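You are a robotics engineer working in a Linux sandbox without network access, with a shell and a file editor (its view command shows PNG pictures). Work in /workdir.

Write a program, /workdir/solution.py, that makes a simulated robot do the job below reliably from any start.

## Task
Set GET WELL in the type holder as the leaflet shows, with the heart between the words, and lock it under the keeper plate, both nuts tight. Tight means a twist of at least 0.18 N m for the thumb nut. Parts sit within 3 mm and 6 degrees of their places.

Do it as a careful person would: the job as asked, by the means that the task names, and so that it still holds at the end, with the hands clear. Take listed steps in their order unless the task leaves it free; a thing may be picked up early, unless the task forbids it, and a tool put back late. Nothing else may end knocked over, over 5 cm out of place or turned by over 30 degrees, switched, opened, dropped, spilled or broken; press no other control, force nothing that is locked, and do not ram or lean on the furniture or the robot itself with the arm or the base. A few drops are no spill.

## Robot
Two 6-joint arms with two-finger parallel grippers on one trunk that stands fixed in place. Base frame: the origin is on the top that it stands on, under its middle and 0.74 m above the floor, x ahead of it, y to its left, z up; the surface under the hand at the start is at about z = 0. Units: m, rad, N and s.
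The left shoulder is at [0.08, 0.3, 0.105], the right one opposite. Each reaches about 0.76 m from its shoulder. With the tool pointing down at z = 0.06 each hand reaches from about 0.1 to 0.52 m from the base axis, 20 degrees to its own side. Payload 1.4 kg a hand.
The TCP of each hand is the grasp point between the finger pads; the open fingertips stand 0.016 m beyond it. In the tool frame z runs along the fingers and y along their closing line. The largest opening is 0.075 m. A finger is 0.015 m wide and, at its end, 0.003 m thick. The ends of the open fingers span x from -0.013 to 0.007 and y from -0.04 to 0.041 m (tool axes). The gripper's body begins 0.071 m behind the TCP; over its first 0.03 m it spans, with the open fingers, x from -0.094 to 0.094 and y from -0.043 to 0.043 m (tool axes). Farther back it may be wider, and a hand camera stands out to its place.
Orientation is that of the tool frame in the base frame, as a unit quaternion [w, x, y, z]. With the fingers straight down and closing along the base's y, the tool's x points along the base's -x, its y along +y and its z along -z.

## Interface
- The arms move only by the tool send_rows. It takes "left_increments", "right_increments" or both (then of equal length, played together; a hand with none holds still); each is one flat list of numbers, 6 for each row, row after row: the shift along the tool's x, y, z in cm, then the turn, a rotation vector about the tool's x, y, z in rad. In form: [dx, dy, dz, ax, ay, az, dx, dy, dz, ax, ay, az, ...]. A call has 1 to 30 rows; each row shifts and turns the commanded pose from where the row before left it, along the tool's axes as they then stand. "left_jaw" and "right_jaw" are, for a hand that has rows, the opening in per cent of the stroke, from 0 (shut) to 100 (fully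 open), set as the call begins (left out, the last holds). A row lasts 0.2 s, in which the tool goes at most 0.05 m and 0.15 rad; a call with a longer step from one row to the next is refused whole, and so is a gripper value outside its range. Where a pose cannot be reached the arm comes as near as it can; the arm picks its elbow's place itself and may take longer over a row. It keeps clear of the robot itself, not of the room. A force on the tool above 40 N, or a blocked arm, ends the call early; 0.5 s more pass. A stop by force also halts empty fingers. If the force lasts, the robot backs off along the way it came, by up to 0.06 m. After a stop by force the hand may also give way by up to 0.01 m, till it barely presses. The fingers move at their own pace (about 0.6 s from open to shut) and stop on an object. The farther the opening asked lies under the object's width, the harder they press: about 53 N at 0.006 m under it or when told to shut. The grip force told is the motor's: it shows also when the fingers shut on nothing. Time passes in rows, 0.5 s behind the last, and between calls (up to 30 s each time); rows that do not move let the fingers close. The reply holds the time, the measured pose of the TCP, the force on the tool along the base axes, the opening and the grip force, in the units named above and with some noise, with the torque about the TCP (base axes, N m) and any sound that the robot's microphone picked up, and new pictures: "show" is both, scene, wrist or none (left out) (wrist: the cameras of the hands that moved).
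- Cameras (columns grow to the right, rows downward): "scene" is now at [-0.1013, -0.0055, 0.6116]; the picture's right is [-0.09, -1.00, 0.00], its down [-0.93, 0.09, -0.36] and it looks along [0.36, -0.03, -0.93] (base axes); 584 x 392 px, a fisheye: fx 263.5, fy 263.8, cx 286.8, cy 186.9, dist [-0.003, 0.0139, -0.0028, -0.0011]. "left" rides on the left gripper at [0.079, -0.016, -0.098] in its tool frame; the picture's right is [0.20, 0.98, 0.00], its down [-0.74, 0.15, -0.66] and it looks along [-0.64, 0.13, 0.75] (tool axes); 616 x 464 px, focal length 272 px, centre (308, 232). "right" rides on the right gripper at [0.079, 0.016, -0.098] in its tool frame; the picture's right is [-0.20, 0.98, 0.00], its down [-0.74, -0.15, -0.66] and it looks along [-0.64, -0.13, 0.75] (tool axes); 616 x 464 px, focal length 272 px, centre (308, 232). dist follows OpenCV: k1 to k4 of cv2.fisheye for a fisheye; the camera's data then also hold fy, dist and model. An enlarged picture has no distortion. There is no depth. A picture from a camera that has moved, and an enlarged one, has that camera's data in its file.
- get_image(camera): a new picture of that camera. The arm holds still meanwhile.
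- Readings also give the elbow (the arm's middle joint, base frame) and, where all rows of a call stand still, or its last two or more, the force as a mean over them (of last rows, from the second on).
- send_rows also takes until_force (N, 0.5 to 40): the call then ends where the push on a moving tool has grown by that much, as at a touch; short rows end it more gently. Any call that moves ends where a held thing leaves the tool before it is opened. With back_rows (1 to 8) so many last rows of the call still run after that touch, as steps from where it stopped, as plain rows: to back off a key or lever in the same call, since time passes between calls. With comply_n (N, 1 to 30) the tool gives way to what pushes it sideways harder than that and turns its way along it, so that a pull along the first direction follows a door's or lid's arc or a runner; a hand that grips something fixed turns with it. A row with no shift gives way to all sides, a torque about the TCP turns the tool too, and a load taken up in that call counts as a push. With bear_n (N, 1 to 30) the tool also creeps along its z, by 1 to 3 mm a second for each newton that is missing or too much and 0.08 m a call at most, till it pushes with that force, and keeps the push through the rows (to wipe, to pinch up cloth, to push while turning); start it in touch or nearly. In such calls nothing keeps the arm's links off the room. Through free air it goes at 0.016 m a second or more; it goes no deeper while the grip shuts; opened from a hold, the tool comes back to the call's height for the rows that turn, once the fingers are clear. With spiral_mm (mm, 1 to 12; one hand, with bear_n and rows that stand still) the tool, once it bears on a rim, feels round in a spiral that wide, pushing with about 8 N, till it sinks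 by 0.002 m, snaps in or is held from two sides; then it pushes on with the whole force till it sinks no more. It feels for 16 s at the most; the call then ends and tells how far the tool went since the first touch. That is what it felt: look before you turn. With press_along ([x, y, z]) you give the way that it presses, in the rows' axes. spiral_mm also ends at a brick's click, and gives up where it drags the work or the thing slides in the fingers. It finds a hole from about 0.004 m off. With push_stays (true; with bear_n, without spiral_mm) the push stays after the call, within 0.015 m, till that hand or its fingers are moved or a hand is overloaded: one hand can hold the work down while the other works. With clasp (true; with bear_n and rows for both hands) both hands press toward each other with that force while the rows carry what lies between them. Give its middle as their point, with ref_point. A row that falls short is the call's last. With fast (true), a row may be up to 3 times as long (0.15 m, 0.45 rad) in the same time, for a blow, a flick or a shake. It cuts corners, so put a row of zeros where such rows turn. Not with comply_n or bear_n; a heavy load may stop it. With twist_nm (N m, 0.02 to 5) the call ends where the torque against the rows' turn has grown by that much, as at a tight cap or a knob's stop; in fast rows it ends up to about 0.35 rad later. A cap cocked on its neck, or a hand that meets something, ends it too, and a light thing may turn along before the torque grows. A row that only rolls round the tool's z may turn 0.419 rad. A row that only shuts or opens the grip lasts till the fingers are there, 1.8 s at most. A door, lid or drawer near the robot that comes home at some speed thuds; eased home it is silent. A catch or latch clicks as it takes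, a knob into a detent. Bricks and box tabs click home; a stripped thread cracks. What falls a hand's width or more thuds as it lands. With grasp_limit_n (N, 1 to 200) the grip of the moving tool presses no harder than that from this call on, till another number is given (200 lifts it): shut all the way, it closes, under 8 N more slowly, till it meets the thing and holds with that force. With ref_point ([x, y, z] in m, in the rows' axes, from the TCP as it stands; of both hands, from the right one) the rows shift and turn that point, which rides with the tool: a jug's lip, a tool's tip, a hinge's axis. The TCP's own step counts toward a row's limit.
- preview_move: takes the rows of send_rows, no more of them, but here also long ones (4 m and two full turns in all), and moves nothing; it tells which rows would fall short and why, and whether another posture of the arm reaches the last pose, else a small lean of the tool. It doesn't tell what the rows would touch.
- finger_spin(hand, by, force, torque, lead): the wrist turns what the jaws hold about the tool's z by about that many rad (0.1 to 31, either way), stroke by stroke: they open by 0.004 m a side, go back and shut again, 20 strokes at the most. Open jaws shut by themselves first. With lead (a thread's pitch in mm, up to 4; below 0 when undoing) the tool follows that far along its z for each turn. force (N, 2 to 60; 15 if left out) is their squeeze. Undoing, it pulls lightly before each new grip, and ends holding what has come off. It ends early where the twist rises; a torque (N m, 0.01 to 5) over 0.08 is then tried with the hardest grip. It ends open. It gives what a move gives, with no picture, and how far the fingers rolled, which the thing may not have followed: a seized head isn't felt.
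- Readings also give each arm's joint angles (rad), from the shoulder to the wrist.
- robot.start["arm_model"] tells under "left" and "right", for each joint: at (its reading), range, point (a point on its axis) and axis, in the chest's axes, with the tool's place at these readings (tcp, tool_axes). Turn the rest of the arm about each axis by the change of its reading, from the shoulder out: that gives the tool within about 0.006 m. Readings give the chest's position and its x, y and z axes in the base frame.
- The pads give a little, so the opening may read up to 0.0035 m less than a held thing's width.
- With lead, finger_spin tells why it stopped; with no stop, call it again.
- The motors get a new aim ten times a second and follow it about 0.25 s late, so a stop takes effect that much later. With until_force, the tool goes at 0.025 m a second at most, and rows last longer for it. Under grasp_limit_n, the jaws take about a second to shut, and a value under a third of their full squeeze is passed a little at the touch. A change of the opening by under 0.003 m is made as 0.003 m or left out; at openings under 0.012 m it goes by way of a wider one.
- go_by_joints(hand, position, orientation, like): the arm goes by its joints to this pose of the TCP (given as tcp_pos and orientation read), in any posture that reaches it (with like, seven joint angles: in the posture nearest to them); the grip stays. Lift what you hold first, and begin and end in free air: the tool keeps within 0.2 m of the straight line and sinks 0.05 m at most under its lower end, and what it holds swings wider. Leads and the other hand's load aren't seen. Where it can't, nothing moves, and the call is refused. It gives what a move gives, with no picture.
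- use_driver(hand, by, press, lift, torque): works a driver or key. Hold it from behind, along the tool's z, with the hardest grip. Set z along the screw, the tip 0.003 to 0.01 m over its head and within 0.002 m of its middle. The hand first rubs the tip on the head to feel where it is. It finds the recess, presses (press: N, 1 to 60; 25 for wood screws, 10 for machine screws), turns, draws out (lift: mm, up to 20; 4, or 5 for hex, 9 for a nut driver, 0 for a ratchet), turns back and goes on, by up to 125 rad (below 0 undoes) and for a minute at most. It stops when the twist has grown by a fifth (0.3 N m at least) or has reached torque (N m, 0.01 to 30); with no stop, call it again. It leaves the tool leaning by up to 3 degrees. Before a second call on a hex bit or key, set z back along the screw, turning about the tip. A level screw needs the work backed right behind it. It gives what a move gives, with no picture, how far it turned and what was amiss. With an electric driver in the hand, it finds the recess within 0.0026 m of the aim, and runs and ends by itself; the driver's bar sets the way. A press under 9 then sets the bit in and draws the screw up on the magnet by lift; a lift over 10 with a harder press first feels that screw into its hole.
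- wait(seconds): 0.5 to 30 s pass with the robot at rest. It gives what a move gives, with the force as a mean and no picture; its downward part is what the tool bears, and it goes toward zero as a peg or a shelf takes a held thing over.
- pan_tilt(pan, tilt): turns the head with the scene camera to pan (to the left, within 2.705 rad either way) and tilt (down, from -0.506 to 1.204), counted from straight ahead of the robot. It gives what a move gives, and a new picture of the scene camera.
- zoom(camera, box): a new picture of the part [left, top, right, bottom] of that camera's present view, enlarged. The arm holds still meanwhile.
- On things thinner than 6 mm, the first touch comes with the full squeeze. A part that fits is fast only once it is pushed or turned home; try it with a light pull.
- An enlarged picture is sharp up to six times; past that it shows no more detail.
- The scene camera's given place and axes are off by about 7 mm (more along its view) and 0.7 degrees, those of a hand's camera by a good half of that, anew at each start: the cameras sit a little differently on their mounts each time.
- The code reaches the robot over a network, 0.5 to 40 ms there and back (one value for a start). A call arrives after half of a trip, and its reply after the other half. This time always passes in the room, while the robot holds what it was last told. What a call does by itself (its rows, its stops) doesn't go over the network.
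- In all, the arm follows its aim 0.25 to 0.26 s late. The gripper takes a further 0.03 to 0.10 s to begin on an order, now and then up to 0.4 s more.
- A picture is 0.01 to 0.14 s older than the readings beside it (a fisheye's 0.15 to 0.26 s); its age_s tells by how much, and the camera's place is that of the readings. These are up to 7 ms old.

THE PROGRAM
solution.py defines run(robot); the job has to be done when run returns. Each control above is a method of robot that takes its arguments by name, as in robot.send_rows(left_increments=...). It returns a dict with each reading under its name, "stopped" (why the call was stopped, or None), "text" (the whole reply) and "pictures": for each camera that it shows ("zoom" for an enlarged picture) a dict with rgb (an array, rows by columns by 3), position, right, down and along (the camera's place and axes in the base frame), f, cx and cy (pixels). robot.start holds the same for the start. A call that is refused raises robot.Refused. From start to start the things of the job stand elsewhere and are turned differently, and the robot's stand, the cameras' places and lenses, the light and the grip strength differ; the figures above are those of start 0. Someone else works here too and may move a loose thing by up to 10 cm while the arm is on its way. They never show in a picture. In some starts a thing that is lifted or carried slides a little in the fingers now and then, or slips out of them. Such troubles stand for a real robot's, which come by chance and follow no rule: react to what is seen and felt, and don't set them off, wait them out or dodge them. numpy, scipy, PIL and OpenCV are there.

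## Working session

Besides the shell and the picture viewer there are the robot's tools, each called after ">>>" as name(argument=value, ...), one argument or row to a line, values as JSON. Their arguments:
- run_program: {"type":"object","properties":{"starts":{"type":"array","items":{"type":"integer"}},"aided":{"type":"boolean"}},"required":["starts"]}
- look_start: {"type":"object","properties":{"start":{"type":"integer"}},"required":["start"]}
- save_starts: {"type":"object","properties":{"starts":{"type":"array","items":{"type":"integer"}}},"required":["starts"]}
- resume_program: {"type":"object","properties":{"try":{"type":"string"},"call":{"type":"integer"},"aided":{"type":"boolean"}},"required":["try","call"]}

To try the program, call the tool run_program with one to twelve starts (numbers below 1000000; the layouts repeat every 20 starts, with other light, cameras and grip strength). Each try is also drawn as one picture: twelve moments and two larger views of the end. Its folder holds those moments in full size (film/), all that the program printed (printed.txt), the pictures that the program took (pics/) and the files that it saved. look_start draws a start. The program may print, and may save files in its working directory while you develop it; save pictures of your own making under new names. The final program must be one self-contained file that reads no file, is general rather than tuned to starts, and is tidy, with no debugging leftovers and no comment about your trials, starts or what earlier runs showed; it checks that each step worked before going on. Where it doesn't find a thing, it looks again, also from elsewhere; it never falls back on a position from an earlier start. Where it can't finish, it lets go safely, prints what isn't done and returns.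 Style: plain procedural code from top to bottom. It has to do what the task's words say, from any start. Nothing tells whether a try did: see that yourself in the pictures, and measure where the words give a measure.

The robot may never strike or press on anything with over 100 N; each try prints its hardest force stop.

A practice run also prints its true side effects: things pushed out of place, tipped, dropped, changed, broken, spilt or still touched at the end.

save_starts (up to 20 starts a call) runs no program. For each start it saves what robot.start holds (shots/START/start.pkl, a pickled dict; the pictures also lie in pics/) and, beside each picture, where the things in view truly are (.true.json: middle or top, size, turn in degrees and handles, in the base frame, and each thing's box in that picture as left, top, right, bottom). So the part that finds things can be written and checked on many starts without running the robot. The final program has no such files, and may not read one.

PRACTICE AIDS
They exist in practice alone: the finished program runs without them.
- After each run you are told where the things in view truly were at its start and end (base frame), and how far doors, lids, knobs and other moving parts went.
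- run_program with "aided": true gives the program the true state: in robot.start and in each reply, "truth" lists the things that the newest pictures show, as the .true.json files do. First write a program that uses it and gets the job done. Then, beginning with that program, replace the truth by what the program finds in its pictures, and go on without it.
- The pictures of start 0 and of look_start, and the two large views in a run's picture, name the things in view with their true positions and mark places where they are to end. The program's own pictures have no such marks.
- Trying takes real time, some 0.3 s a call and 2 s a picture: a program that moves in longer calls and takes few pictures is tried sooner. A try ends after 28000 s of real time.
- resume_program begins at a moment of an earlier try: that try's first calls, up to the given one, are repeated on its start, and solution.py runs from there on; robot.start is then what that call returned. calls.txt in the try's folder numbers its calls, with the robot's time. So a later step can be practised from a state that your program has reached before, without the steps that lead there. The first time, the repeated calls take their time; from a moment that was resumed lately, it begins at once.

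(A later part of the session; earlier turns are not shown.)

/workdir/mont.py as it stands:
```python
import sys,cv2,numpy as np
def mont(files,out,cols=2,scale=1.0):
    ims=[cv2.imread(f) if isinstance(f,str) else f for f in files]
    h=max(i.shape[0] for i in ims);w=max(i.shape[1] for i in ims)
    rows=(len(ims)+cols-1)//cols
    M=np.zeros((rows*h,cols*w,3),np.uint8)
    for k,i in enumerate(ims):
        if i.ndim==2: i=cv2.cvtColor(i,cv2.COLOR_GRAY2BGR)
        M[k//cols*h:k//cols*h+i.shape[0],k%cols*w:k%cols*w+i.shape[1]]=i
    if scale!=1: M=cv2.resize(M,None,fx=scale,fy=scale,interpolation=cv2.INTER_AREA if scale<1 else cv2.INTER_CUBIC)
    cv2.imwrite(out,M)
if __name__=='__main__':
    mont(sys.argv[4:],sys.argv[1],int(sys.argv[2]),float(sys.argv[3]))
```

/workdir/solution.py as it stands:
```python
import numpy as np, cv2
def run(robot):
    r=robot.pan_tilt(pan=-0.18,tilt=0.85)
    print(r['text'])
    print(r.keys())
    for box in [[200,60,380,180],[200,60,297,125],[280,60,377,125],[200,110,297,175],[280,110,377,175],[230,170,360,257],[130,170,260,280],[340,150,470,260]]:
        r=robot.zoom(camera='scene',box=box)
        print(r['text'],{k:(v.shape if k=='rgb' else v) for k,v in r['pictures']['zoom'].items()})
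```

View /tmp/a.png

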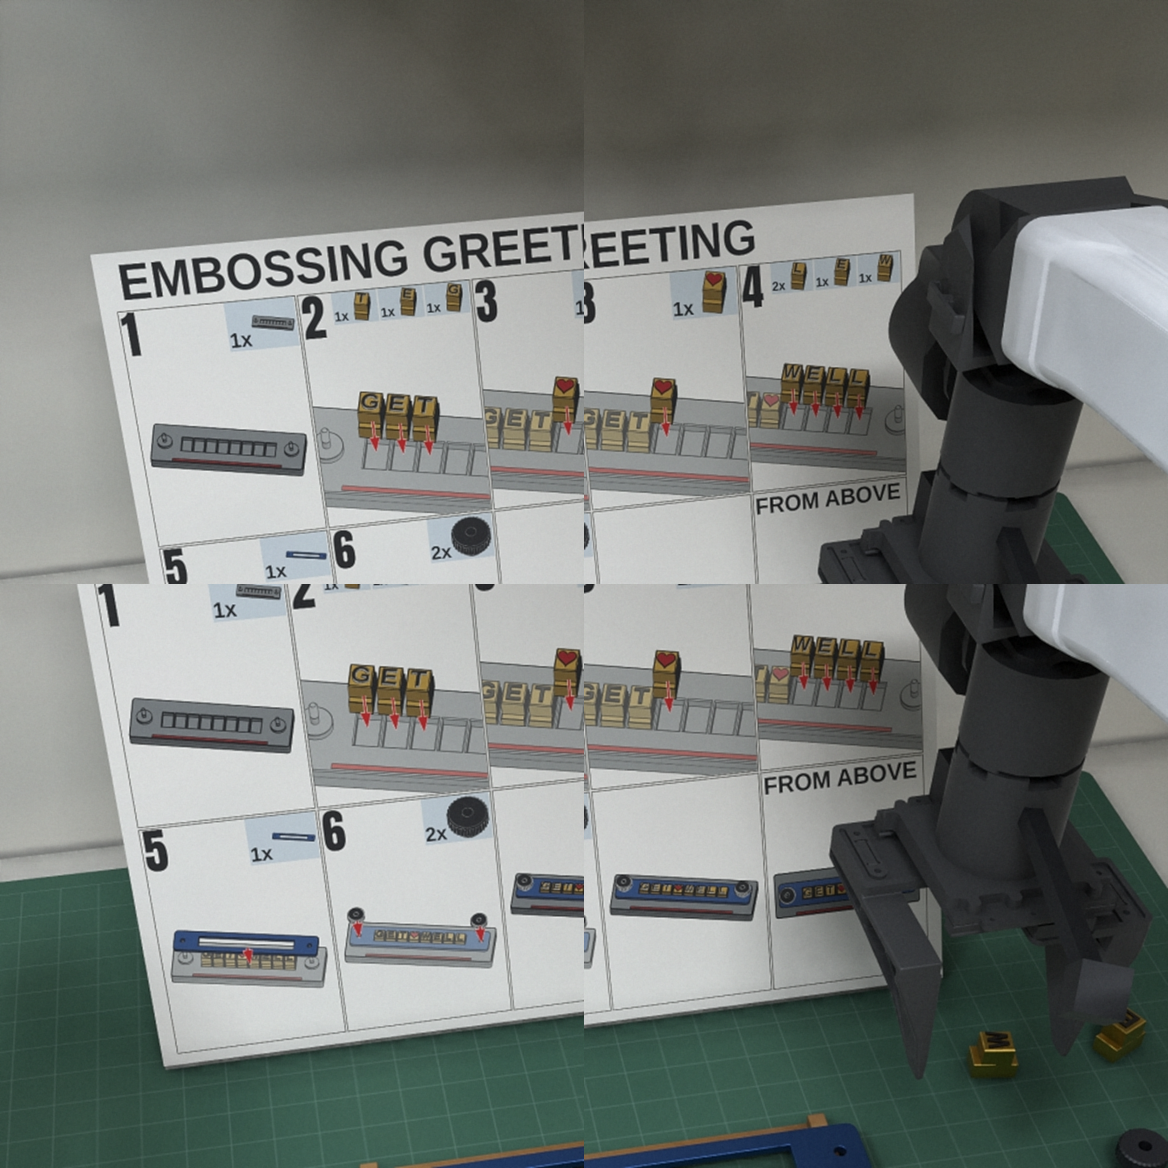

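View /tmp/b.png

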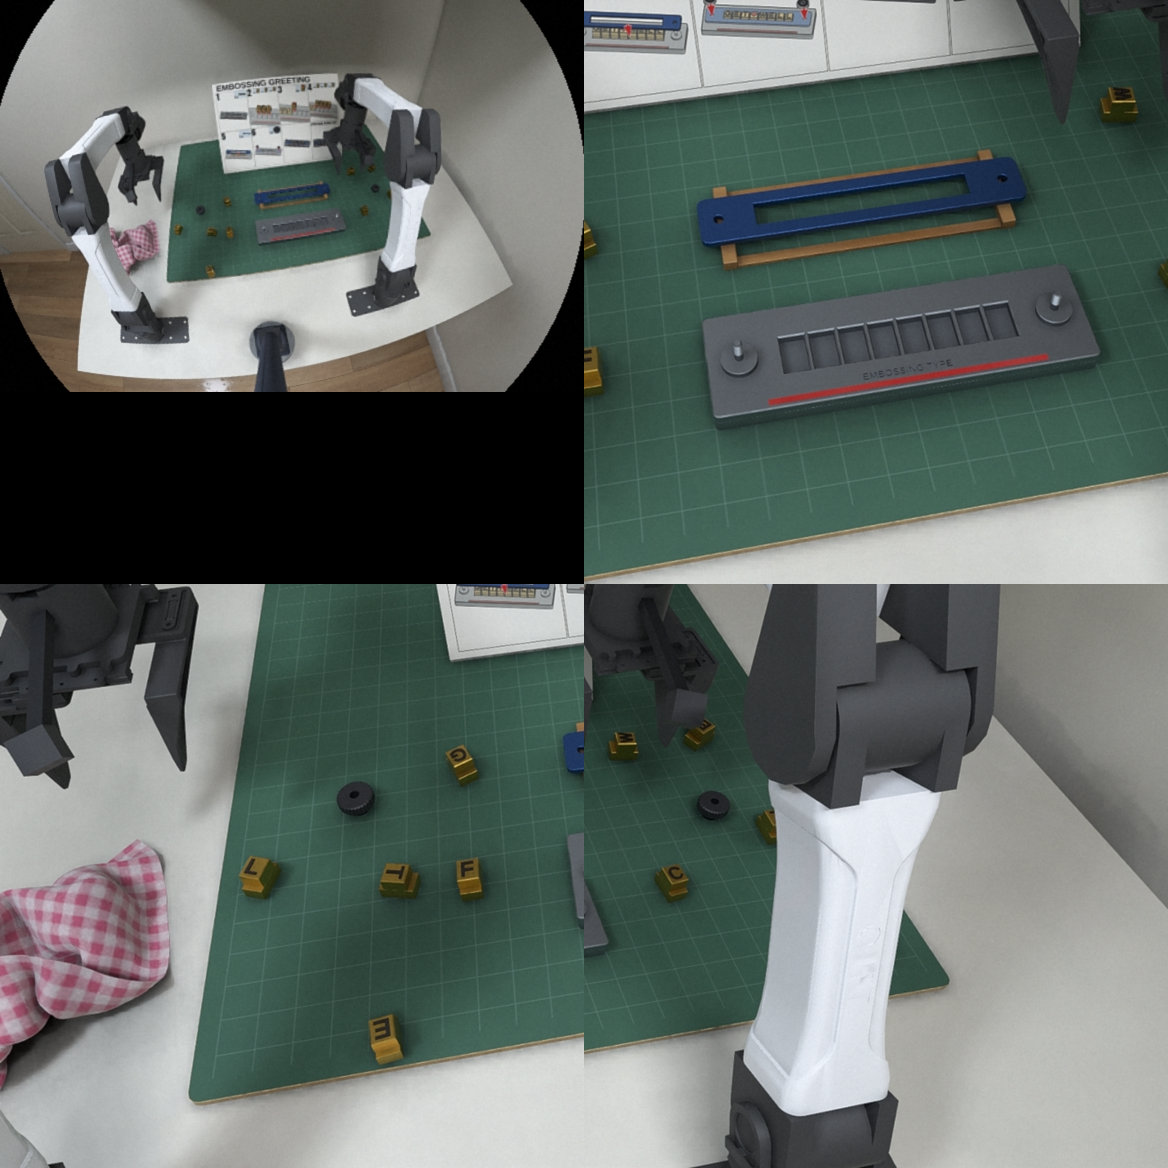

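View /workdir/runs/003_start0/film.png

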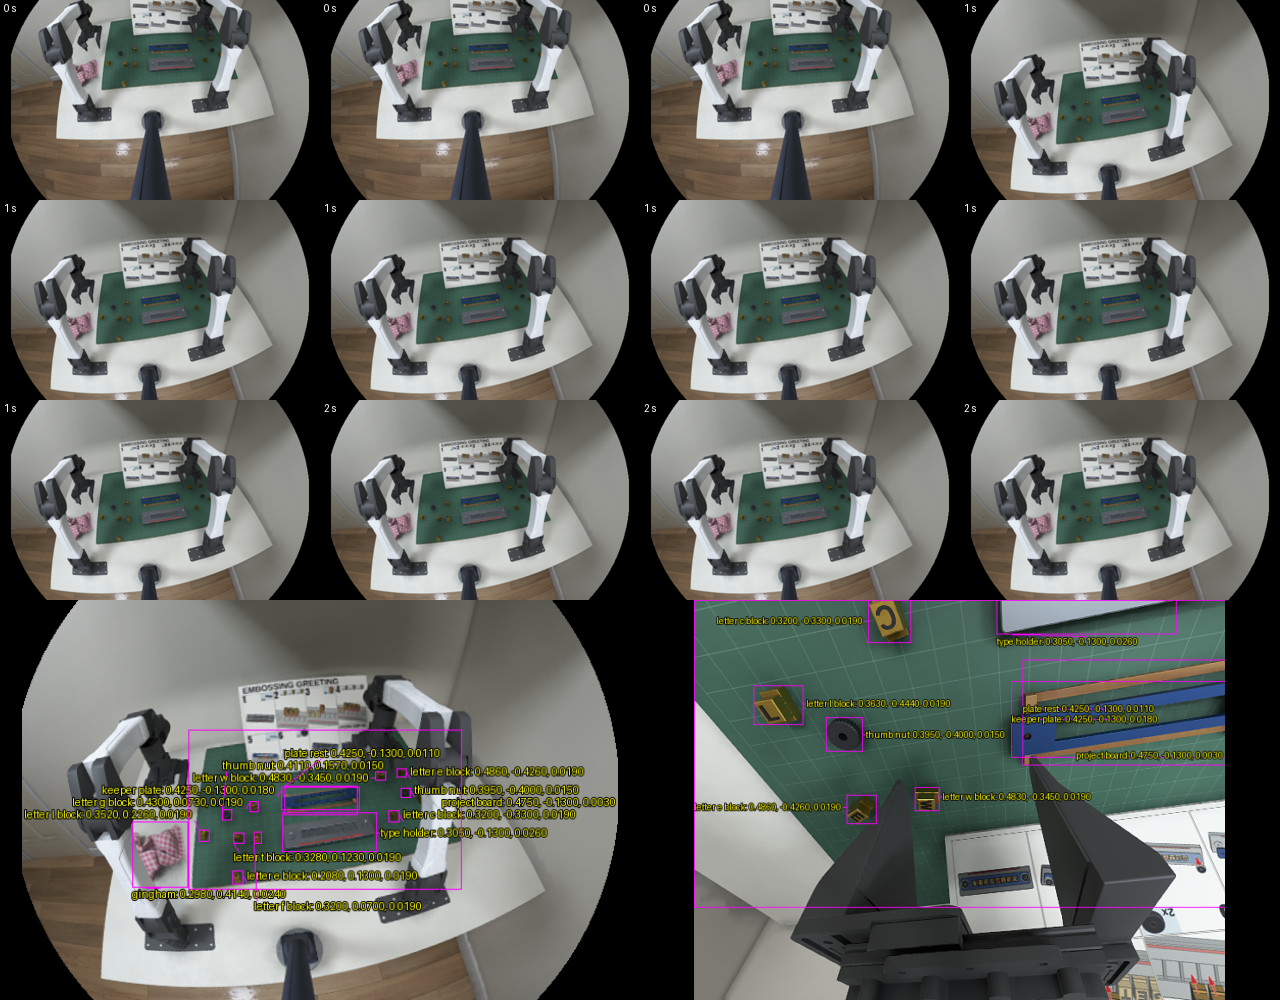

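```bash
cd /workdir; python3 mont.py /tmp/a.png 3 1 shots/{2,5,8,10,12,16,18,9,11}/pics/000_scene.png
```

```text
(no output)
```

View /tmp/a.png

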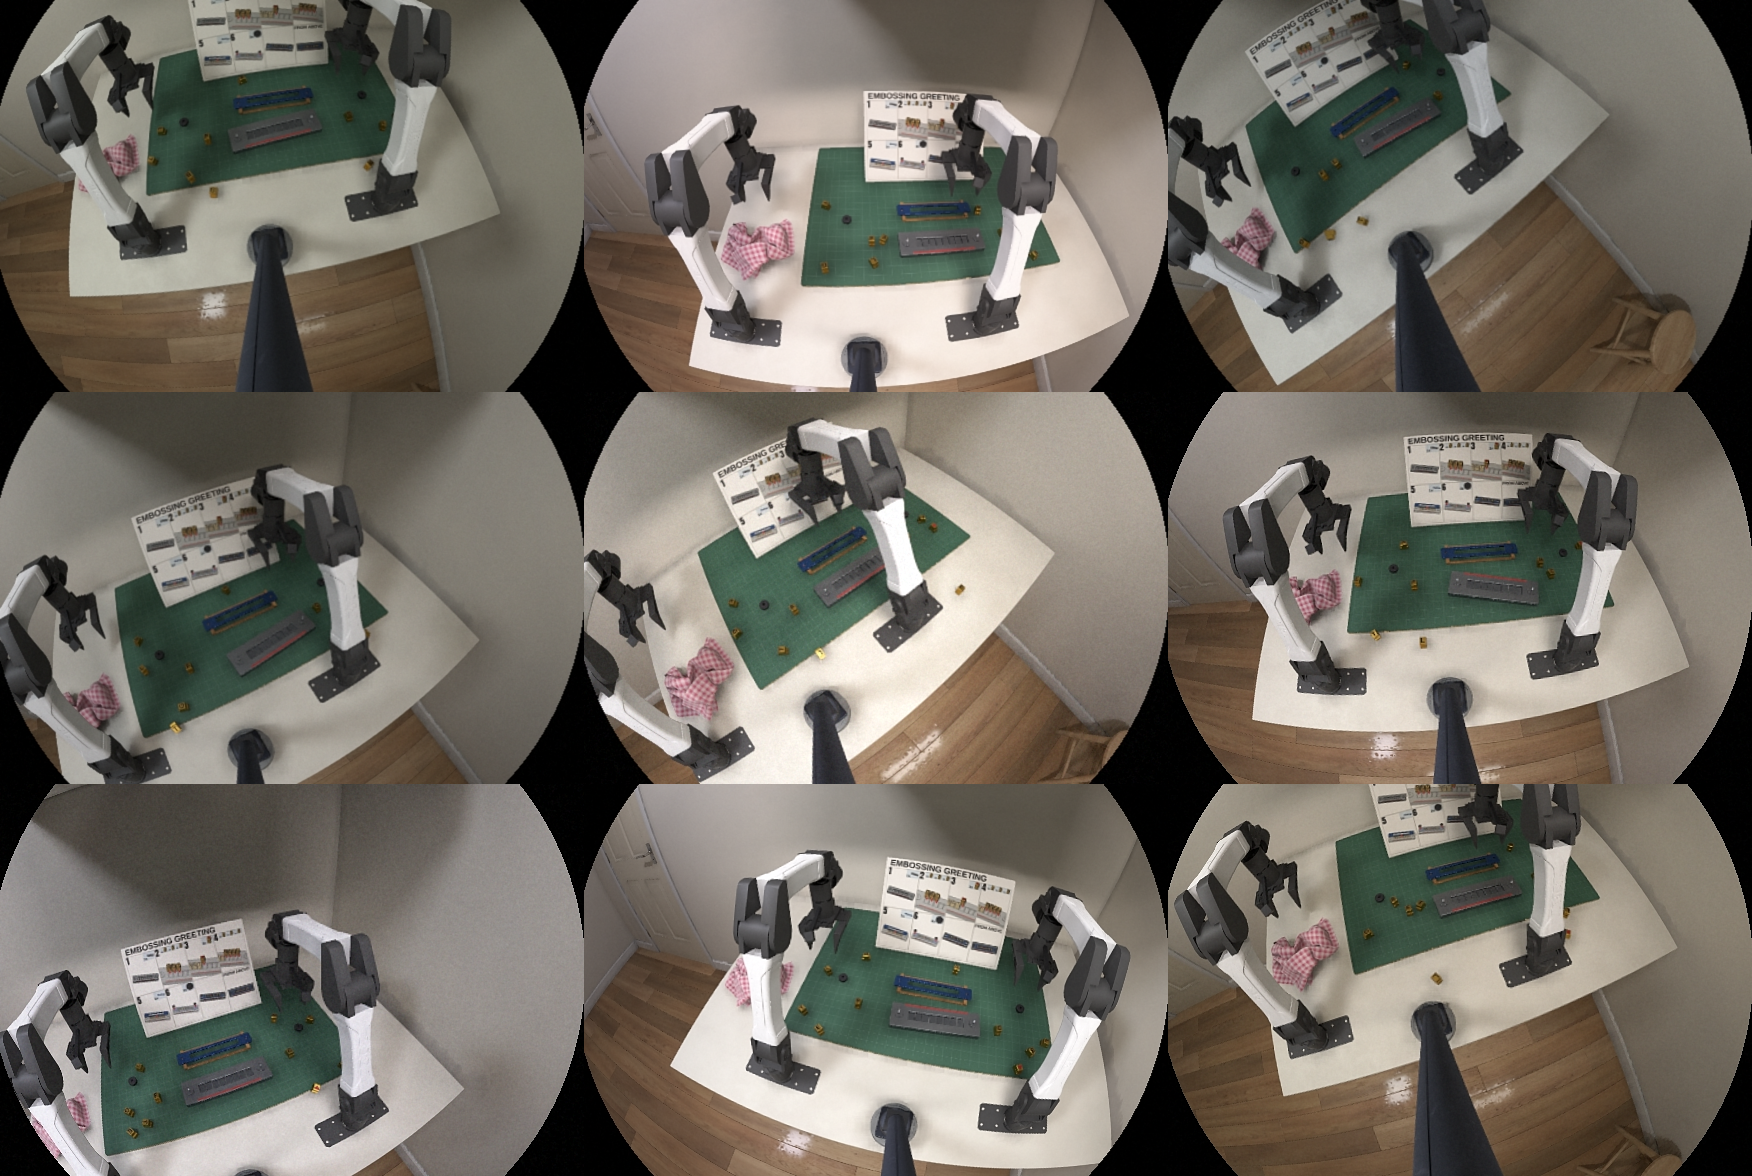

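```bash
mkdir -p /workdir/dev; cd /workdir/dev; cat > kin0.py <<'E'
import numpy as np,pickle
from scipy.spatial.transform import Rotation as Ro
np.set_printoptions(precision=4,suppress=True,linewidth=160)
for s in (0,5):
  d=pickle.load(open(f'../shots/{s}/start.pkl','rb'))
  for h in ('left','right'):
    m=d['arm_model'][h]
    at=np.array(m['at']);P=np.array(m['point']);A=np.array(m['axis'])
    # move to reference config
    q=np.array([0,0,0,np.pi/2,np.pi/2,np.pi/2,0])
    T=np.eye(4);Ps=[];As=[]
    for i in range(7):
        Ps.append(T[:3,:3]@P[i]+T[:3,3]);As.append(T[:3,:3]@A[i])
        R=Ro.from_rotvec(A[i]*(q[i]-at[i])).as_matrix()
        M=np.eye(4);M[:3,:3]=R;M[:3,3]=P[i]-R@P[i]
        T=T@M
    print(h);print(np.c_[np.array(Ps),np.array(As)]);print(T[:3,:3]@m['tcp']+T[:3,3]);print(T[:3,:3]@np.array(m['tool_axes']).T)
E
python3 kin0.py
```

```text
left
[[ 0.06    0.3    -0.0409  0.      0.     -1.    ]
 [ 0.08    0.3     0.     -0.0001  1.      0.    ]
 [ 0.08    0.3     0.      0.      0.      0.    ]
 [ 0.08    0.3     0.264  -0.0001  1.      0.    ]
 [ 0.3251  0.3     0.324  -0.0001  1.     -0.    ]
 [ 0.3645  0.3     0.25    1.      0.0001 -0.0001]
 [ 0.325   0.3     0.2147  0.0001  0.0001  1.    ]]
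[0.281  0.3    0.0838]
[[-1.     -0.0001 -0.0001]
 [-0.0001  1.     -0.0001]
 [ 0.0001 -0.0001 -1.    ]]
right
[[ 0.06   -0.3    -0.0409  0.      0.      1.    ]
 [ 0.08   -0.3     0.      0.      1.      0.    ]
 [ 0.08   -0.3     0.      0.      0.      0.    ]
 [ 0.08   -0.3     0.264   0.      1.      0.    ]
 [ 0.325  -0.3     0.324   0.      1.      0.    ]
 [ 0.3645 -0.3     0.25   -1.      0.     -0.0001]
 [ 0.325  -0.3     0.2147  0.0002 -0.     -1.    ]]
[ 0.281  -0.3     0.0838]
[[-1.      0.      0.0002]
 [ 0.      1.     -0.    ]
 [-0.0001 -0.0001 -1.    ]]
left
[[ 0.06    0.3    -0.0409  0.      0.     -1.    ]
 [ 0.08    0.3     0.      0.      1.      0.    ]
 [ 0.08    0.3     0.      0.      0.      0.    ]
 [ 0.0799  0.2999  0.2641  0.      1.     -0.    ]
 [ 0.325   0.2999  0.3241  0.      1.     -0.    ]
 [ 0.3645  0.3     0.25    1.     -0.      0.0001]
 [ 0.3249  0.3     0.2148 -0.0001 -0.      1.    ]]
[0.281  0.3    0.0837]
[[-1.     -0.      0.0001]
 [-0.      1.      0.    ]
 [-0.0002 -0.0001 -1.    ]]
right
[[ 0.06   -0.3    -0.0409  0.      0.      1.    ]
 [ 0.08   -0.3     0.     -0.      1.      0.    ]
 [ 0.08   -0.3     0.      0.      0.      0.    ]
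 [ 0.08   -0.2999  0.264  -0.      1.      0.    ]
 [ 0.325  -0.2999  0.324  -0.      1.     -0.    ]
 [ 0.3645 -0.3     0.25   -1.     -0.0001 -0.    ]
 [ 0.325  -0.2999  0.2148 -0.      0.0001 -1.    ]]
[ 0.281  -0.2999  0.0837]
[[-1.     -0.     -0.    ]
 [ 0.      1.      0.0001]
 [ 0.      0.     -1.    ]]
```

```bash
cd /workdir/dev; cat > lib0.py <<'E'
import numpy as np, cv2, pickle
from scipy.spatial.transform import Rotation as Ro
np.set_printoptions(precision=4,suppress=True,linewidth=160)
def Rx(a): return Ro.from_rotvec([a,0,0]).as_matrix()
def Ry(a): return Ro.from_rotvec([0,a,0]).as_matrix()
def Rz(a): return Ro.from_rotvec([0,0,a]).as_matrix()
R0=np.diag([-1.,1,-1])
def down(yaw,lean=0): return Rz(np.radians(yaw))@R0@Ry(np.radians(lean))
def qR(q): return Ro.from_quat([q[1],q[2],q[3],q[0]]).as_matrix()
LOG=[];S={}
def rec(tag,r):
    e={k:v for k,v in r.items() if k!='pictures'}
    e['tag']=tag
    e['pics']={c:{k:v for k,v in p.items() if k!='rgb'} for c,p in r.get('pictures',{}).items()}
    e['n']=len(LOG)+1
    e['cmd']={h:(S[h][0].copy(),S[h][1].copy()) for h in ('left','right') if h in S}
    LOG.append(e);S['r']=r if 'left_tcp_pos' in r else S['r']
    return r
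def pose(h):
    r=S['r'];return np.array(r[h+'_tcp_pos']),qR(r[h+'_orientation'])
def init(robot):
    S['robot']=robot;S['r']=robot.start
    for h in ('left','right'): S[h]=pose(h)
def rows(p0,Ra,p1,Rb,step=0.03,astep=0.12,n=None):
    rv=Ro.from_matrix(Ra.T@Rb).as_rotvec()
    if n is None: n=int(max(1,np.ceil(np.linalg.norm(p1-p0)/step),np.ceil(np.linalg.norm(rv)/astep)))
    out=[];R=Ra
    for i in range(n):
        out+=list(R.T@(p1-p0)/n*100)+list(rv/n)
        R=R@Ro.from_rotvec(rv/n).as_matrix()
    return [float(x) for x in out]
def go(h,p,R,tag='',hold=0,jaw=None,step=0.03,astep=0.12,**kw):
    p=np.array(p,float)
    inc=rows(*S[h],p,R,step,astep)+[0.]*6*hold
    if jaw is not None: kw[h+'_jaw']=jaw
    while inc:
        S[h]=(p,R)
        r=rec(tag,S['robot'].send_rows(**{h+'_increments':inc[:180]},**kw));inc=inc[180:]
    pm,Rm=pose(h)
    print(len(LOG),tag,'t',r['time'],'cmd',p,'err mm',((pm-p)*1000).round(1),'deg',np.degrees(Ro.from_matrix(Rm@R.T).as_rotvec()).round(2),'F',r[h+'_force'],'gap',r[h+'_finger_gap'],r['stopped'])
    return r
def zoom(c,box,tag=''):
    return rec(tag,S['robot'].zoom(camera=c,box=[int(b) for b in box]))
def image(c,tag=''):
    return rec(tag,S['robot'].get_image(camera=c))
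def save():
    pickle.dump(LOG,open('log.pkl','wb'))
E
cat > e1.py <<'E'
def run(robot):
    init(robot)
    try:
        h='right'
        go(h,S[h][0],S[h][1],'still',hold=2)
        go(h,[0.32,-0.2,0.125],down(45),'a',show='both')
        go(h,[0.305,-0.13,0.11],down(90),'b',show='both')
        go(h,[0.305,-0.13,0.11],down(90),'b',hold=4)
        go(h,[0.305,-0.13,0.075],down(90),'c',show='both')
        zoom(h,[200,60,440,300]);zoom(h,[260,130,360,230])
        for i in range(5): go(h,S[h][0]+[0.001,0,0],down(90),'dx')
        for i in range(5): go(h,S[h][0]-[0.001,0,0],down(90),'-dx')
        for i in range(5): go(h,S[h][0]+[0,0.001,0],down(90),'dy')
        for i in range(5): go(h,S[h][0]-[0,0.001,0],down(90),'-dy')
        for i in range(5): go(h,S[h][0]+[0,0,0.001],down(90),'dz')
        for i in range(5): go(h,S[h][0]-[0,0,0.001],down(90),'-dz')
        go(h,[0.305,-0.13,0.085],down(90),'shut',jaw=0,hold=4,show='wrist')
        zoom(h,[250,130,370,250])
        go(h,[0.305,-0.13,0.085],down(90),'j',jaw=22,hold=4,show='wrist')
        zoom(h,[250,130,370,250])
        go(h,[0.305,-0.235,0.085],down(90),'stud',jaw=100,hold=1,show='wrist')
        zoom(h,[240,100,380,240])
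        go(h,[0.305,-0.235,0.085],down(0),'stud',hold=1,show='wrist')
        zoom(h,[240,100,380,240])
        go(h,[0.425,-0.22,0.07],down(0),'plate',hold=1,show='wrist')
        zoom(h,[240,80,400,240])
        go(h,[0.395,-0.4,0.07],down(0),'nut',hold=1,show='wrist')
        zoom(h,[250,100,370,220])
        go(h,[0.32,-0.33,0.065],down(7),'C',hold=1,show='wrist')
        zoom(h,[250,110,370,230])
        go(h,[0.32,-0.33,0.065],down(97),'C',hold=1,show='both')
        zoom(h,[250,110,370,230])
        print(S['r']['text'])
    finally: save()
E
cat lib0.py e1.py > ../solution.py
```

```text
(no output)
```

>>> run_program(
  starts=[0],
  aided=true,
)

```text
start 0: the program ran to its end; ended at 48 s after 53 calls; force stops 0; side effects: none; picture: runs/004_start0/film.png
truly, at the start (base frame, m): type holder middle [0.305, -0.13, 0.026], turned -90.0 degrees; letter g block middle [0.43, 0.073, 0.019], turned 112.0 degrees; letter e block middle [0.486, -0.426, 0.019], turned 27.0 degrees; letter t block middle [0.328, 0.123, 0.019], turned 165.0 degrees; letter w block middle [0.483, -0.345, 0.019], turned -10.0 degrees; letter e block middle [0.208, 0.13, 0.019], turned 97.0 degrees; letter l block middle [0.363, -0.444, 0.019], turned 90.0 degrees; letter l block middle [0.352, 0.226, 0.019], turned -111.0 degrees; keeper plate middle [0.425, -0.13, 0.018], turned -90.0 degrees; thumb nut middle [0.411, 0.157, 0.015], turned -37.0 degrees; thumb nut middle [0.395, -0.4, 0.015], turned -90.0 degrees; letter c block middle [0.32, -0.33, 0.019], turned -83.0 degrees; gingham middle [0.298, 0.414, 0.024], its own corners [[0.328, 0.511, 0.003], [0.226, 0.451, 0.001], [0.268, 0.474, 0.027], [0.417, 0.331, 0.001]], 22% lying open; plate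 rest middle [0.425, -0.13, 0.011], turned -90.0 degrees; project board middle [0.475, -0.13, 0.003], turned -90.0 degrees; letter f block middle [0.32, 0.07, 0.019], turned -90.0 degrees
truly, at the end (base frame, m): type holder middle [0.305, -0.13, 0.026], turned -90.0 degrees; letter g block middle [0.43, 0.073, 0.019], turned 112.0 degrees; letter t block middle [0.328, 0.123, 0.019], turned 165.0 degrees; letter w block middle [0.483, -0.345, 0.019], turned -10.0 degrees; letter e block middle [0.208, 0.13, 0.019], turned 97.0 degrees; letter l block middle [0.363, -0.444, 0.019], turned 90.0 degrees; letter l block middle [0.352, 0.226, 0.019], turned -111.0 degrees; keeper plate middle [0.425, -0.13, 0.018], turned -90.0 degrees; thumb nut middle [0.411, 0.157, 0.015], turned -37.0 degrees; thumb nut middle [0.395, -0.4, 0.015], turned -90.0 degrees; letter c block middle [0.32, -0.33, 0.019], turned -83.0 degrees; gingham middle [0.298, 0.414, 0.024], its own corners [[0.328, 0.511, 0.003], [0.226, 0.451, 0.001], [0.268, 0.474, 0.027], [0.417, 0.331, 0.001]], 22% lying open; plate rest middle [0.425, -0.13, 0.011], turned -90.0 degrees; letter f block middle [0.32, 0.07, 0.019], turned -90.0 degrees; project board middle [0.475, -0.13, 0.003], turned -90.0 degrees; leaflet middle [0.656, -0.131, 0.139], turned -90.0 degrees
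.5] deg [ 0.32  0.32 -0.16] F [-0.2, -0.8, 0.2] gap 0.075 None
33 -dz t 27.3 cmd [ 0.305 -0.13   0.079] err mm [-0.8  2.1 -0.5] deg [ 0.41  0.41 -0.16] F [0.2, 0.2, -0.6] gap 0.075 None
34 -dz t 28.1 cmd [ 0.305 -0.13   0.078] err mm [-0.6  2.2  0.5] deg [ 0.41  0.41 -0.16] F [0.0, 0.3, 1.0] gap 0.075 None
35 -dz t 28.8 cmd [ 0.305 -0.13   0.077] err mm [-0.6  2.2  1.4] deg [ 0.4   0.24 -0.08] F [0.2, -1.0, 0.2] gap 0.075 None
36 -dz t 29.6 cmd [ 0.305 -0.13   0.076] err mm [-0.5  2.2  2.3] deg [ 0.4   0.24 -0.08] F [-0.3, -0.5, -0.1] gap 0.075 None
37 -dz t 30.3 cmd [ 0.305 -0.13   0.075] err mm [-0.5  2.2  3.3] deg [ 0.4   0.24 -0.08] F [-0.6, 1.0, 1.0] gap 0.075 None
38 shut t 31.9 cmd [ 0.305 -0.13   0.085] err mm [-3.4 -1.  -5.8] deg [-0.32  0.97 -0.16] F [-0.4, -0.9, -0.6] gap 0.0 None
40 j t 33.7 cmd [ 0.305 -0.13   0.085] err mm [-3.2 -0.8 -5.7] deg [-0.32  0.97 -0.16] F [0.5, -0.2, -0.3] gap 0.016 None
42 stud t 35.3 cmd [ 0.305 -0.235  0.085] err mm [0.7 3.  0.8] deg [-0.08  0.57 -0.65] F [1.6, 0.6, -0.7] gap 0.0748 None
44 stud t 39.0 cmd [ 0.305 -0.235  0.085] err mm [-4.   0.4 -0.6] deg [-0.11  0.46  1.72] F [-1.5, 0.4, -0.5] gap 0.0748 None
46 plate t 40.8 cmd [ 0.425 -0.22   0.07 ] err mm [-1.4  4.3  2.1] deg [ 0.11 -0.8  -0.34] F [-2.3, 0.5, 0.4] gap 0.0748 None
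48 nut t 43.0 cmd [ 0.395 -0.4    0.07 ] err mm [-1.6  0.8 -4. ] deg [-0.34  1.26 -0.8 ] F [1.4, 0.0, 0.3] gap 0.0748 None
50 C t 44.6 cmd [ 0.32  -0.33   0.065] err mm [-1.  -2.9  1. ] deg [-0.17  0.91  0.22] F [0.0, -0.5, 0.4] gap 0.0748 None
52 C t 48.2 cmd [ 0.32  -0.33   0.065] err mm [ 0.4 -1.8 -0.4] deg [-0.13  0.72 -1.41] F [1.6, -0.3, 0.0] gap 0.0748 None
time: 48.2
left_tcp_pos: [0.398, 0.2947, 0.1167]
left_orientation: [-0.001, -0.004, 1.0, -0.004]
left_force: [-0.3, -0.1, -0.3]
left_ft_torque: [-0.04, -0.03, 0.01]
left_finger_gap: 0.075
left_gripper_force: 0.1
left_joint angles: [0.009, 0.433, 0.0, 1.33, 1.381, 1.562, 0.016]
left_elbow: [0.1911, 0.2989, 0.3449]
right_tcp_pos: [0.3204, -0.3318, 0.0646]
right_orientation: [0.005, 0.741, -0.672, -0.004]
right_force: [1.6, -0.3, 0.0]
right_ft_torque: [-0.02, 0.02, -0.02]
right_finger_gap: 0.0748
right_gripper_force: 0.2
right_joint angles: [0.047, -0.017, 0.0, 2.086, 1.086, 1.573, -1.621]
right_elbow: [0.0751, -0.299, 0.3691]
right joints allow a turn about the tool's z of: [4.014, -0.349]
chest position: [-0.0002, 0.0001, 0.105]
chest axes: [[1.0, 0.0, 0.0], [0.0, 1.0, 0.0], [0.0, 0.0, 1.0]]
head pan, tilt: [-0.093, 1.201]
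```

```bash
cd /workdir/runs/004_start0; head -34 printed.txt; ls . pics | grep -v json | tr '\n' ' '; cd pics; python3 /workdir/mont.py /tmp/a.png 2 1 004_right.png 005_zoom.png 006_zoom.png 004_scene.png 2>&1 | tail -1
```

```text
1 still t 1.2 cmd [ 0.3978 -0.2942  0.1245] err mm [ 0.   0.3 -0.1] deg [ 0.11 -0.   -0.  ] F [0.5, 1.1, -0.4] gap 0.075 None
2 a t 3.1 cmd [ 0.32  -0.2    0.125] err mm [-0.8  0.3 -0.9] deg [ 0.2   1.32 -1.93] F [1.0, 0.6, 0.6] gap 0.075 None
3 b t 5.1 cmd [ 0.305 -0.13   0.11 ] err mm [-1.2 -0.2  6. ] deg [ 0.97 -0.16 -2.43] F [-0.5, 0.0, -0.3] gap 0.075 None
4 b t 6.7 cmd [ 0.305 -0.13   0.11 ] err mm [-0.5  0.3  5.8] deg [ 0.89 -0.08 -0.97] F [-0.3, -0.5, -0.1] gap 0.075 None
5 c t 7.7 cmd [ 0.305 -0.13   0.075] err mm [-3.2 -1.4  8.2] deg [ 0.24  0.57 -0.97] F [0.5, -1.2, -0.9] gap 0.075 None
8 dx t 8.5 cmd [ 0.306 -0.13   0.075] err mm [-0.2  1.7  7.3] deg [ 0.97 -0.16 -0.81] F [0.0, 0.1, -0.2] gap 0.075 None
9 dx t 9.3 cmd [ 0.307 -0.13   0.075] err mm [-1.   1.5  6.9] deg [ 0.89 -0.24 -0.81] F [-0.5, -0.4, -0.8] gap 0.075 None
10 dx t 10.1 cmd [ 0.308 -0.13   0.075] err mm [-2.2  1.4  5.3] deg [ 0.73  0.08 -0.65] F [-0.9, -1.7, 0.1] gap 0.075 None
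11 dx t 10.8 cmd [ 0.309 -0.13   0.075] err mm [-2.8  1.   4.8] deg [ 0.57  0.08 -0.65] F [-1.4, -0.3, 0.5] gap 0.075 None
12 dx t 11.6 cmd [ 0.31  -0.13   0.075] err mm [-3.2  0.4  4.2] deg [ 0.49  0.16 -0.65] F [-1.1, -0.1, -0.4] gap 0.075 None
13 -dx t 12.3 cmd [ 0.309 -0.13   0.075] err mm [-2.3  0.6  4.1] deg [ 0.49  0.16 -0.49] F [-0.3, -1.3, -0.1] gap 0.075 None
14 -dx t 13.1 cmd [ 0.308 -0.13   0.075] err mm [-1.6  1.1  4.2] deg [ 0.49  0.16 -0.49] F [-0.6, -1.2, 0.5] gap 0.075 None
15 -dx t 13.8 cmd [ 0.307 -0.13   0.075] err mm [-0.8  1.3  4.2] deg [ 0.49  0.16 -0.4 ] F [0.6, -1.0, 0.3] gap 0.075 None
16 -dx t 14.6 cmd [ 0.306 -0.13   0.075] err mm [0.  1.7 4.3] deg [ 0.49  0.16 -0.4 ] F [0.5, -0.3, 0.5] gap 0.075 None
17 -dx t 15.3 cmd [ 0.305 -0.13   0.075] err mm [0.7 1.5 3.9] deg [ 0.49  0.16 -0.32] F [1.0, 0.8, 0.5] gap 0.075 None
18 dy t 16.1 cmd [ 0.305 -0.129  0.075] err mm [0.5 0.2 3.5] deg [ 0.49  0.32 -0.32] F [0.4, -0.3, 1.1] gap 0.075 None
19 dy t 16.8 cmd [ 0.305 -0.128  0.075] err mm [ 0.3 -0.7  3.4] deg [ 0.49  0.32 -0.32] F [0.2, -0.6, 0.9] gap 0.075 None
20 dy t 17.6 cmd [ 0.305 -0.127  0.075] err mm [-0.3 -0.6  3.6] deg [ 0.49  0.32 -0.16] F [0.0, 0.1, 0.1] gap 0.075 None
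21 dy t 18.3 cmd [ 0.305 -0.126  0.075] err mm [-0.9 -1.2  3.3] deg [0.49 0.32 0.  ] F [0.7, -0.1, -0.8] gap 0.075 None
22 dy t 19.1 cmd [ 0.305 -0.125  0.075] err mm [-1.1 -1.9  3.3] deg [0.4  0.24 0.08] F [-0.9, -1.2, 0.5] gap 0.075 None
23 -dy t 19.8 cmd [ 0.305 -0.126  0.075] err mm [-1.1 -0.9  3.3] deg [0.4  0.24 0.08] F [0.2, -0.4, -0.2] gap 0.075 None
24 -dy t 20.6 cmd [ 0.305 -0.127  0.075] err mm [-1.1  0.1  3.2] deg [0.4  0.24 0.08] F [0.3, 0.2, -0.2] gap 0.075 None
25 -dy t 21.3 cmd [ 0.305 -0.128  0.075] err mm [-1.   0.9  3.2] deg [0.4  0.24 0.08] F [0.9, 0.1, 0.0] gap 0.075 None
26 -dy t 22.1 cmd [ 0.305 -0.129  0.075] err mm [-0.8  1.6  3.2] deg [0.41 0.24 0.  ] F [0.3, -0.6, 0.4] gap 0.075 None
27 -dy t 22.8 cmd [ 0.305 -0.13   0.075] err mm [-0.7  2.4  3.2] deg [0.41 0.24 0.  ] F [1.2, 0.4, 0.9] gap 0.075 None
28 dz t 23.6 cmd [ 0.305 -0.13   0.076] err mm [-0.6  2.5  2.4] deg [0.41 0.24 0.  ] F [-0.4, 0.2, 0.5] gap 0.075 None
29 dz t 24.3 cmd [ 0.305 -0.13   0.077] err mm [-0.7  2.4  1.4] deg [ 0.41  0.24 -0.16] F [1.0, 0.1, -0.1] gap 0.075 None
30 dz t 25.1 cmd [ 0.305 -0.13   0.078] err mm [-0.7  2.3  0.4] deg [ 0.41  0.41 -0.16] F [-0.3, 0.7, -0.3] gap 0.075 None
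31 dz t 25.8 cmd [ 0.305 -0.13   0.079] err mm [-0.8  2.1 -0.5] deg [ 0.41  0.41 -0.16] F [-0.1, -1.2, 0.4] gap 0.075 None
32 dz t 26.6 cmd [ 0.305 -0.13   0.08 ] err mm [-0.9  2.  -1.5] deg [ 0.32  0.32 -0.16] F [-0.2, -0.8, 0.2] gap 0.075 None
33 -dz t 27.3 cmd [ 0.305 -0.13   0.079] err mm [-0.8  2.1 -0.5] deg [ 0.41  0.41 -0.16] F [0.2, 0.2, -0.6] gap 0.075 None
34 -dz t 28.1 cmd [ 0.305 -0.13   0.078] err mm [-0.6  2.2  0.5] deg [ 0.41  0.41 -0.16] F [0.0, 0.3, 1.0] gap 0.075 None
35 -dz t 28.8 cmd [ 0.305 -0.13   0.077] err mm [-0.6  2.2  1.4] deg [ 0.4   0.24 -0.08] F [0.2, -1.0, 0.2] gap 0.075 None
36 -dz t 29.6 cmd [ 0.305 -0.13   0.076] err mm [-0.5  2.2  2.3] deg [ 0.4   0.24 -0.08] F [-0.3, -0.5, -0.1] gap 0.075 None
.: calls.txt film film.png log.pkl pics printed.txt solution.py  pics: 000_left.png 000_right.png 000_scene.png 002_right.png 002_scene.png 003_right.png 003_scene.png 005_right.png 005_scene.png 006_zoom.png 007_zoom.png 042_right.png 043_zoom.png 044_right.png 045_zoom.png 046_right.png 048_zoom.png 049_right.png 050_zoom.png 051_right.png 053_zoom.png 054_right.png 055_zoom.png 056_right.png 057_zoom.png 058_right.png 058_scene.png 059_zoom.png AttributeError: 'NoneType' object has no attribute 'shape'
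```

```bash
cd /workdir/runs/004_start0/pics; python3 /workdir/mont.py /tmp/a.png 2 1 005_right.png 006_zoom.png 007_zoom.png 005_scene.png; python3 /workdir/mont.py /tmp/b.png 2 1 042_right.png 043_zoom.png 044_right.png 045_zoom.png;  python3 /workdir/mont.py /tmp/c.png 3 1 048_zoom.png 050_zoom.png 053_zoom.png 055_zoom.png 057_zoom.png 059_zoom.png; cat ../calls.txt | sed -n '5,10p;36,44p'
```

```text
5 7.7 s send_rows
6 7.7 s zoom
7 7.8 s zoom
8 8.5 s send_rows
9 9.3 s send_rows
10 10.1 s send_rows
36 29.6 s send_rows
37 30.3 s send_rows
38 31.9 s send_rows
39 31.9 s zoom
40 33.7 s send_rows
41 33.8 s zoom
42 35.3 s send_rows
43 35.4 s zoom
44 39.0 s send_rows
```

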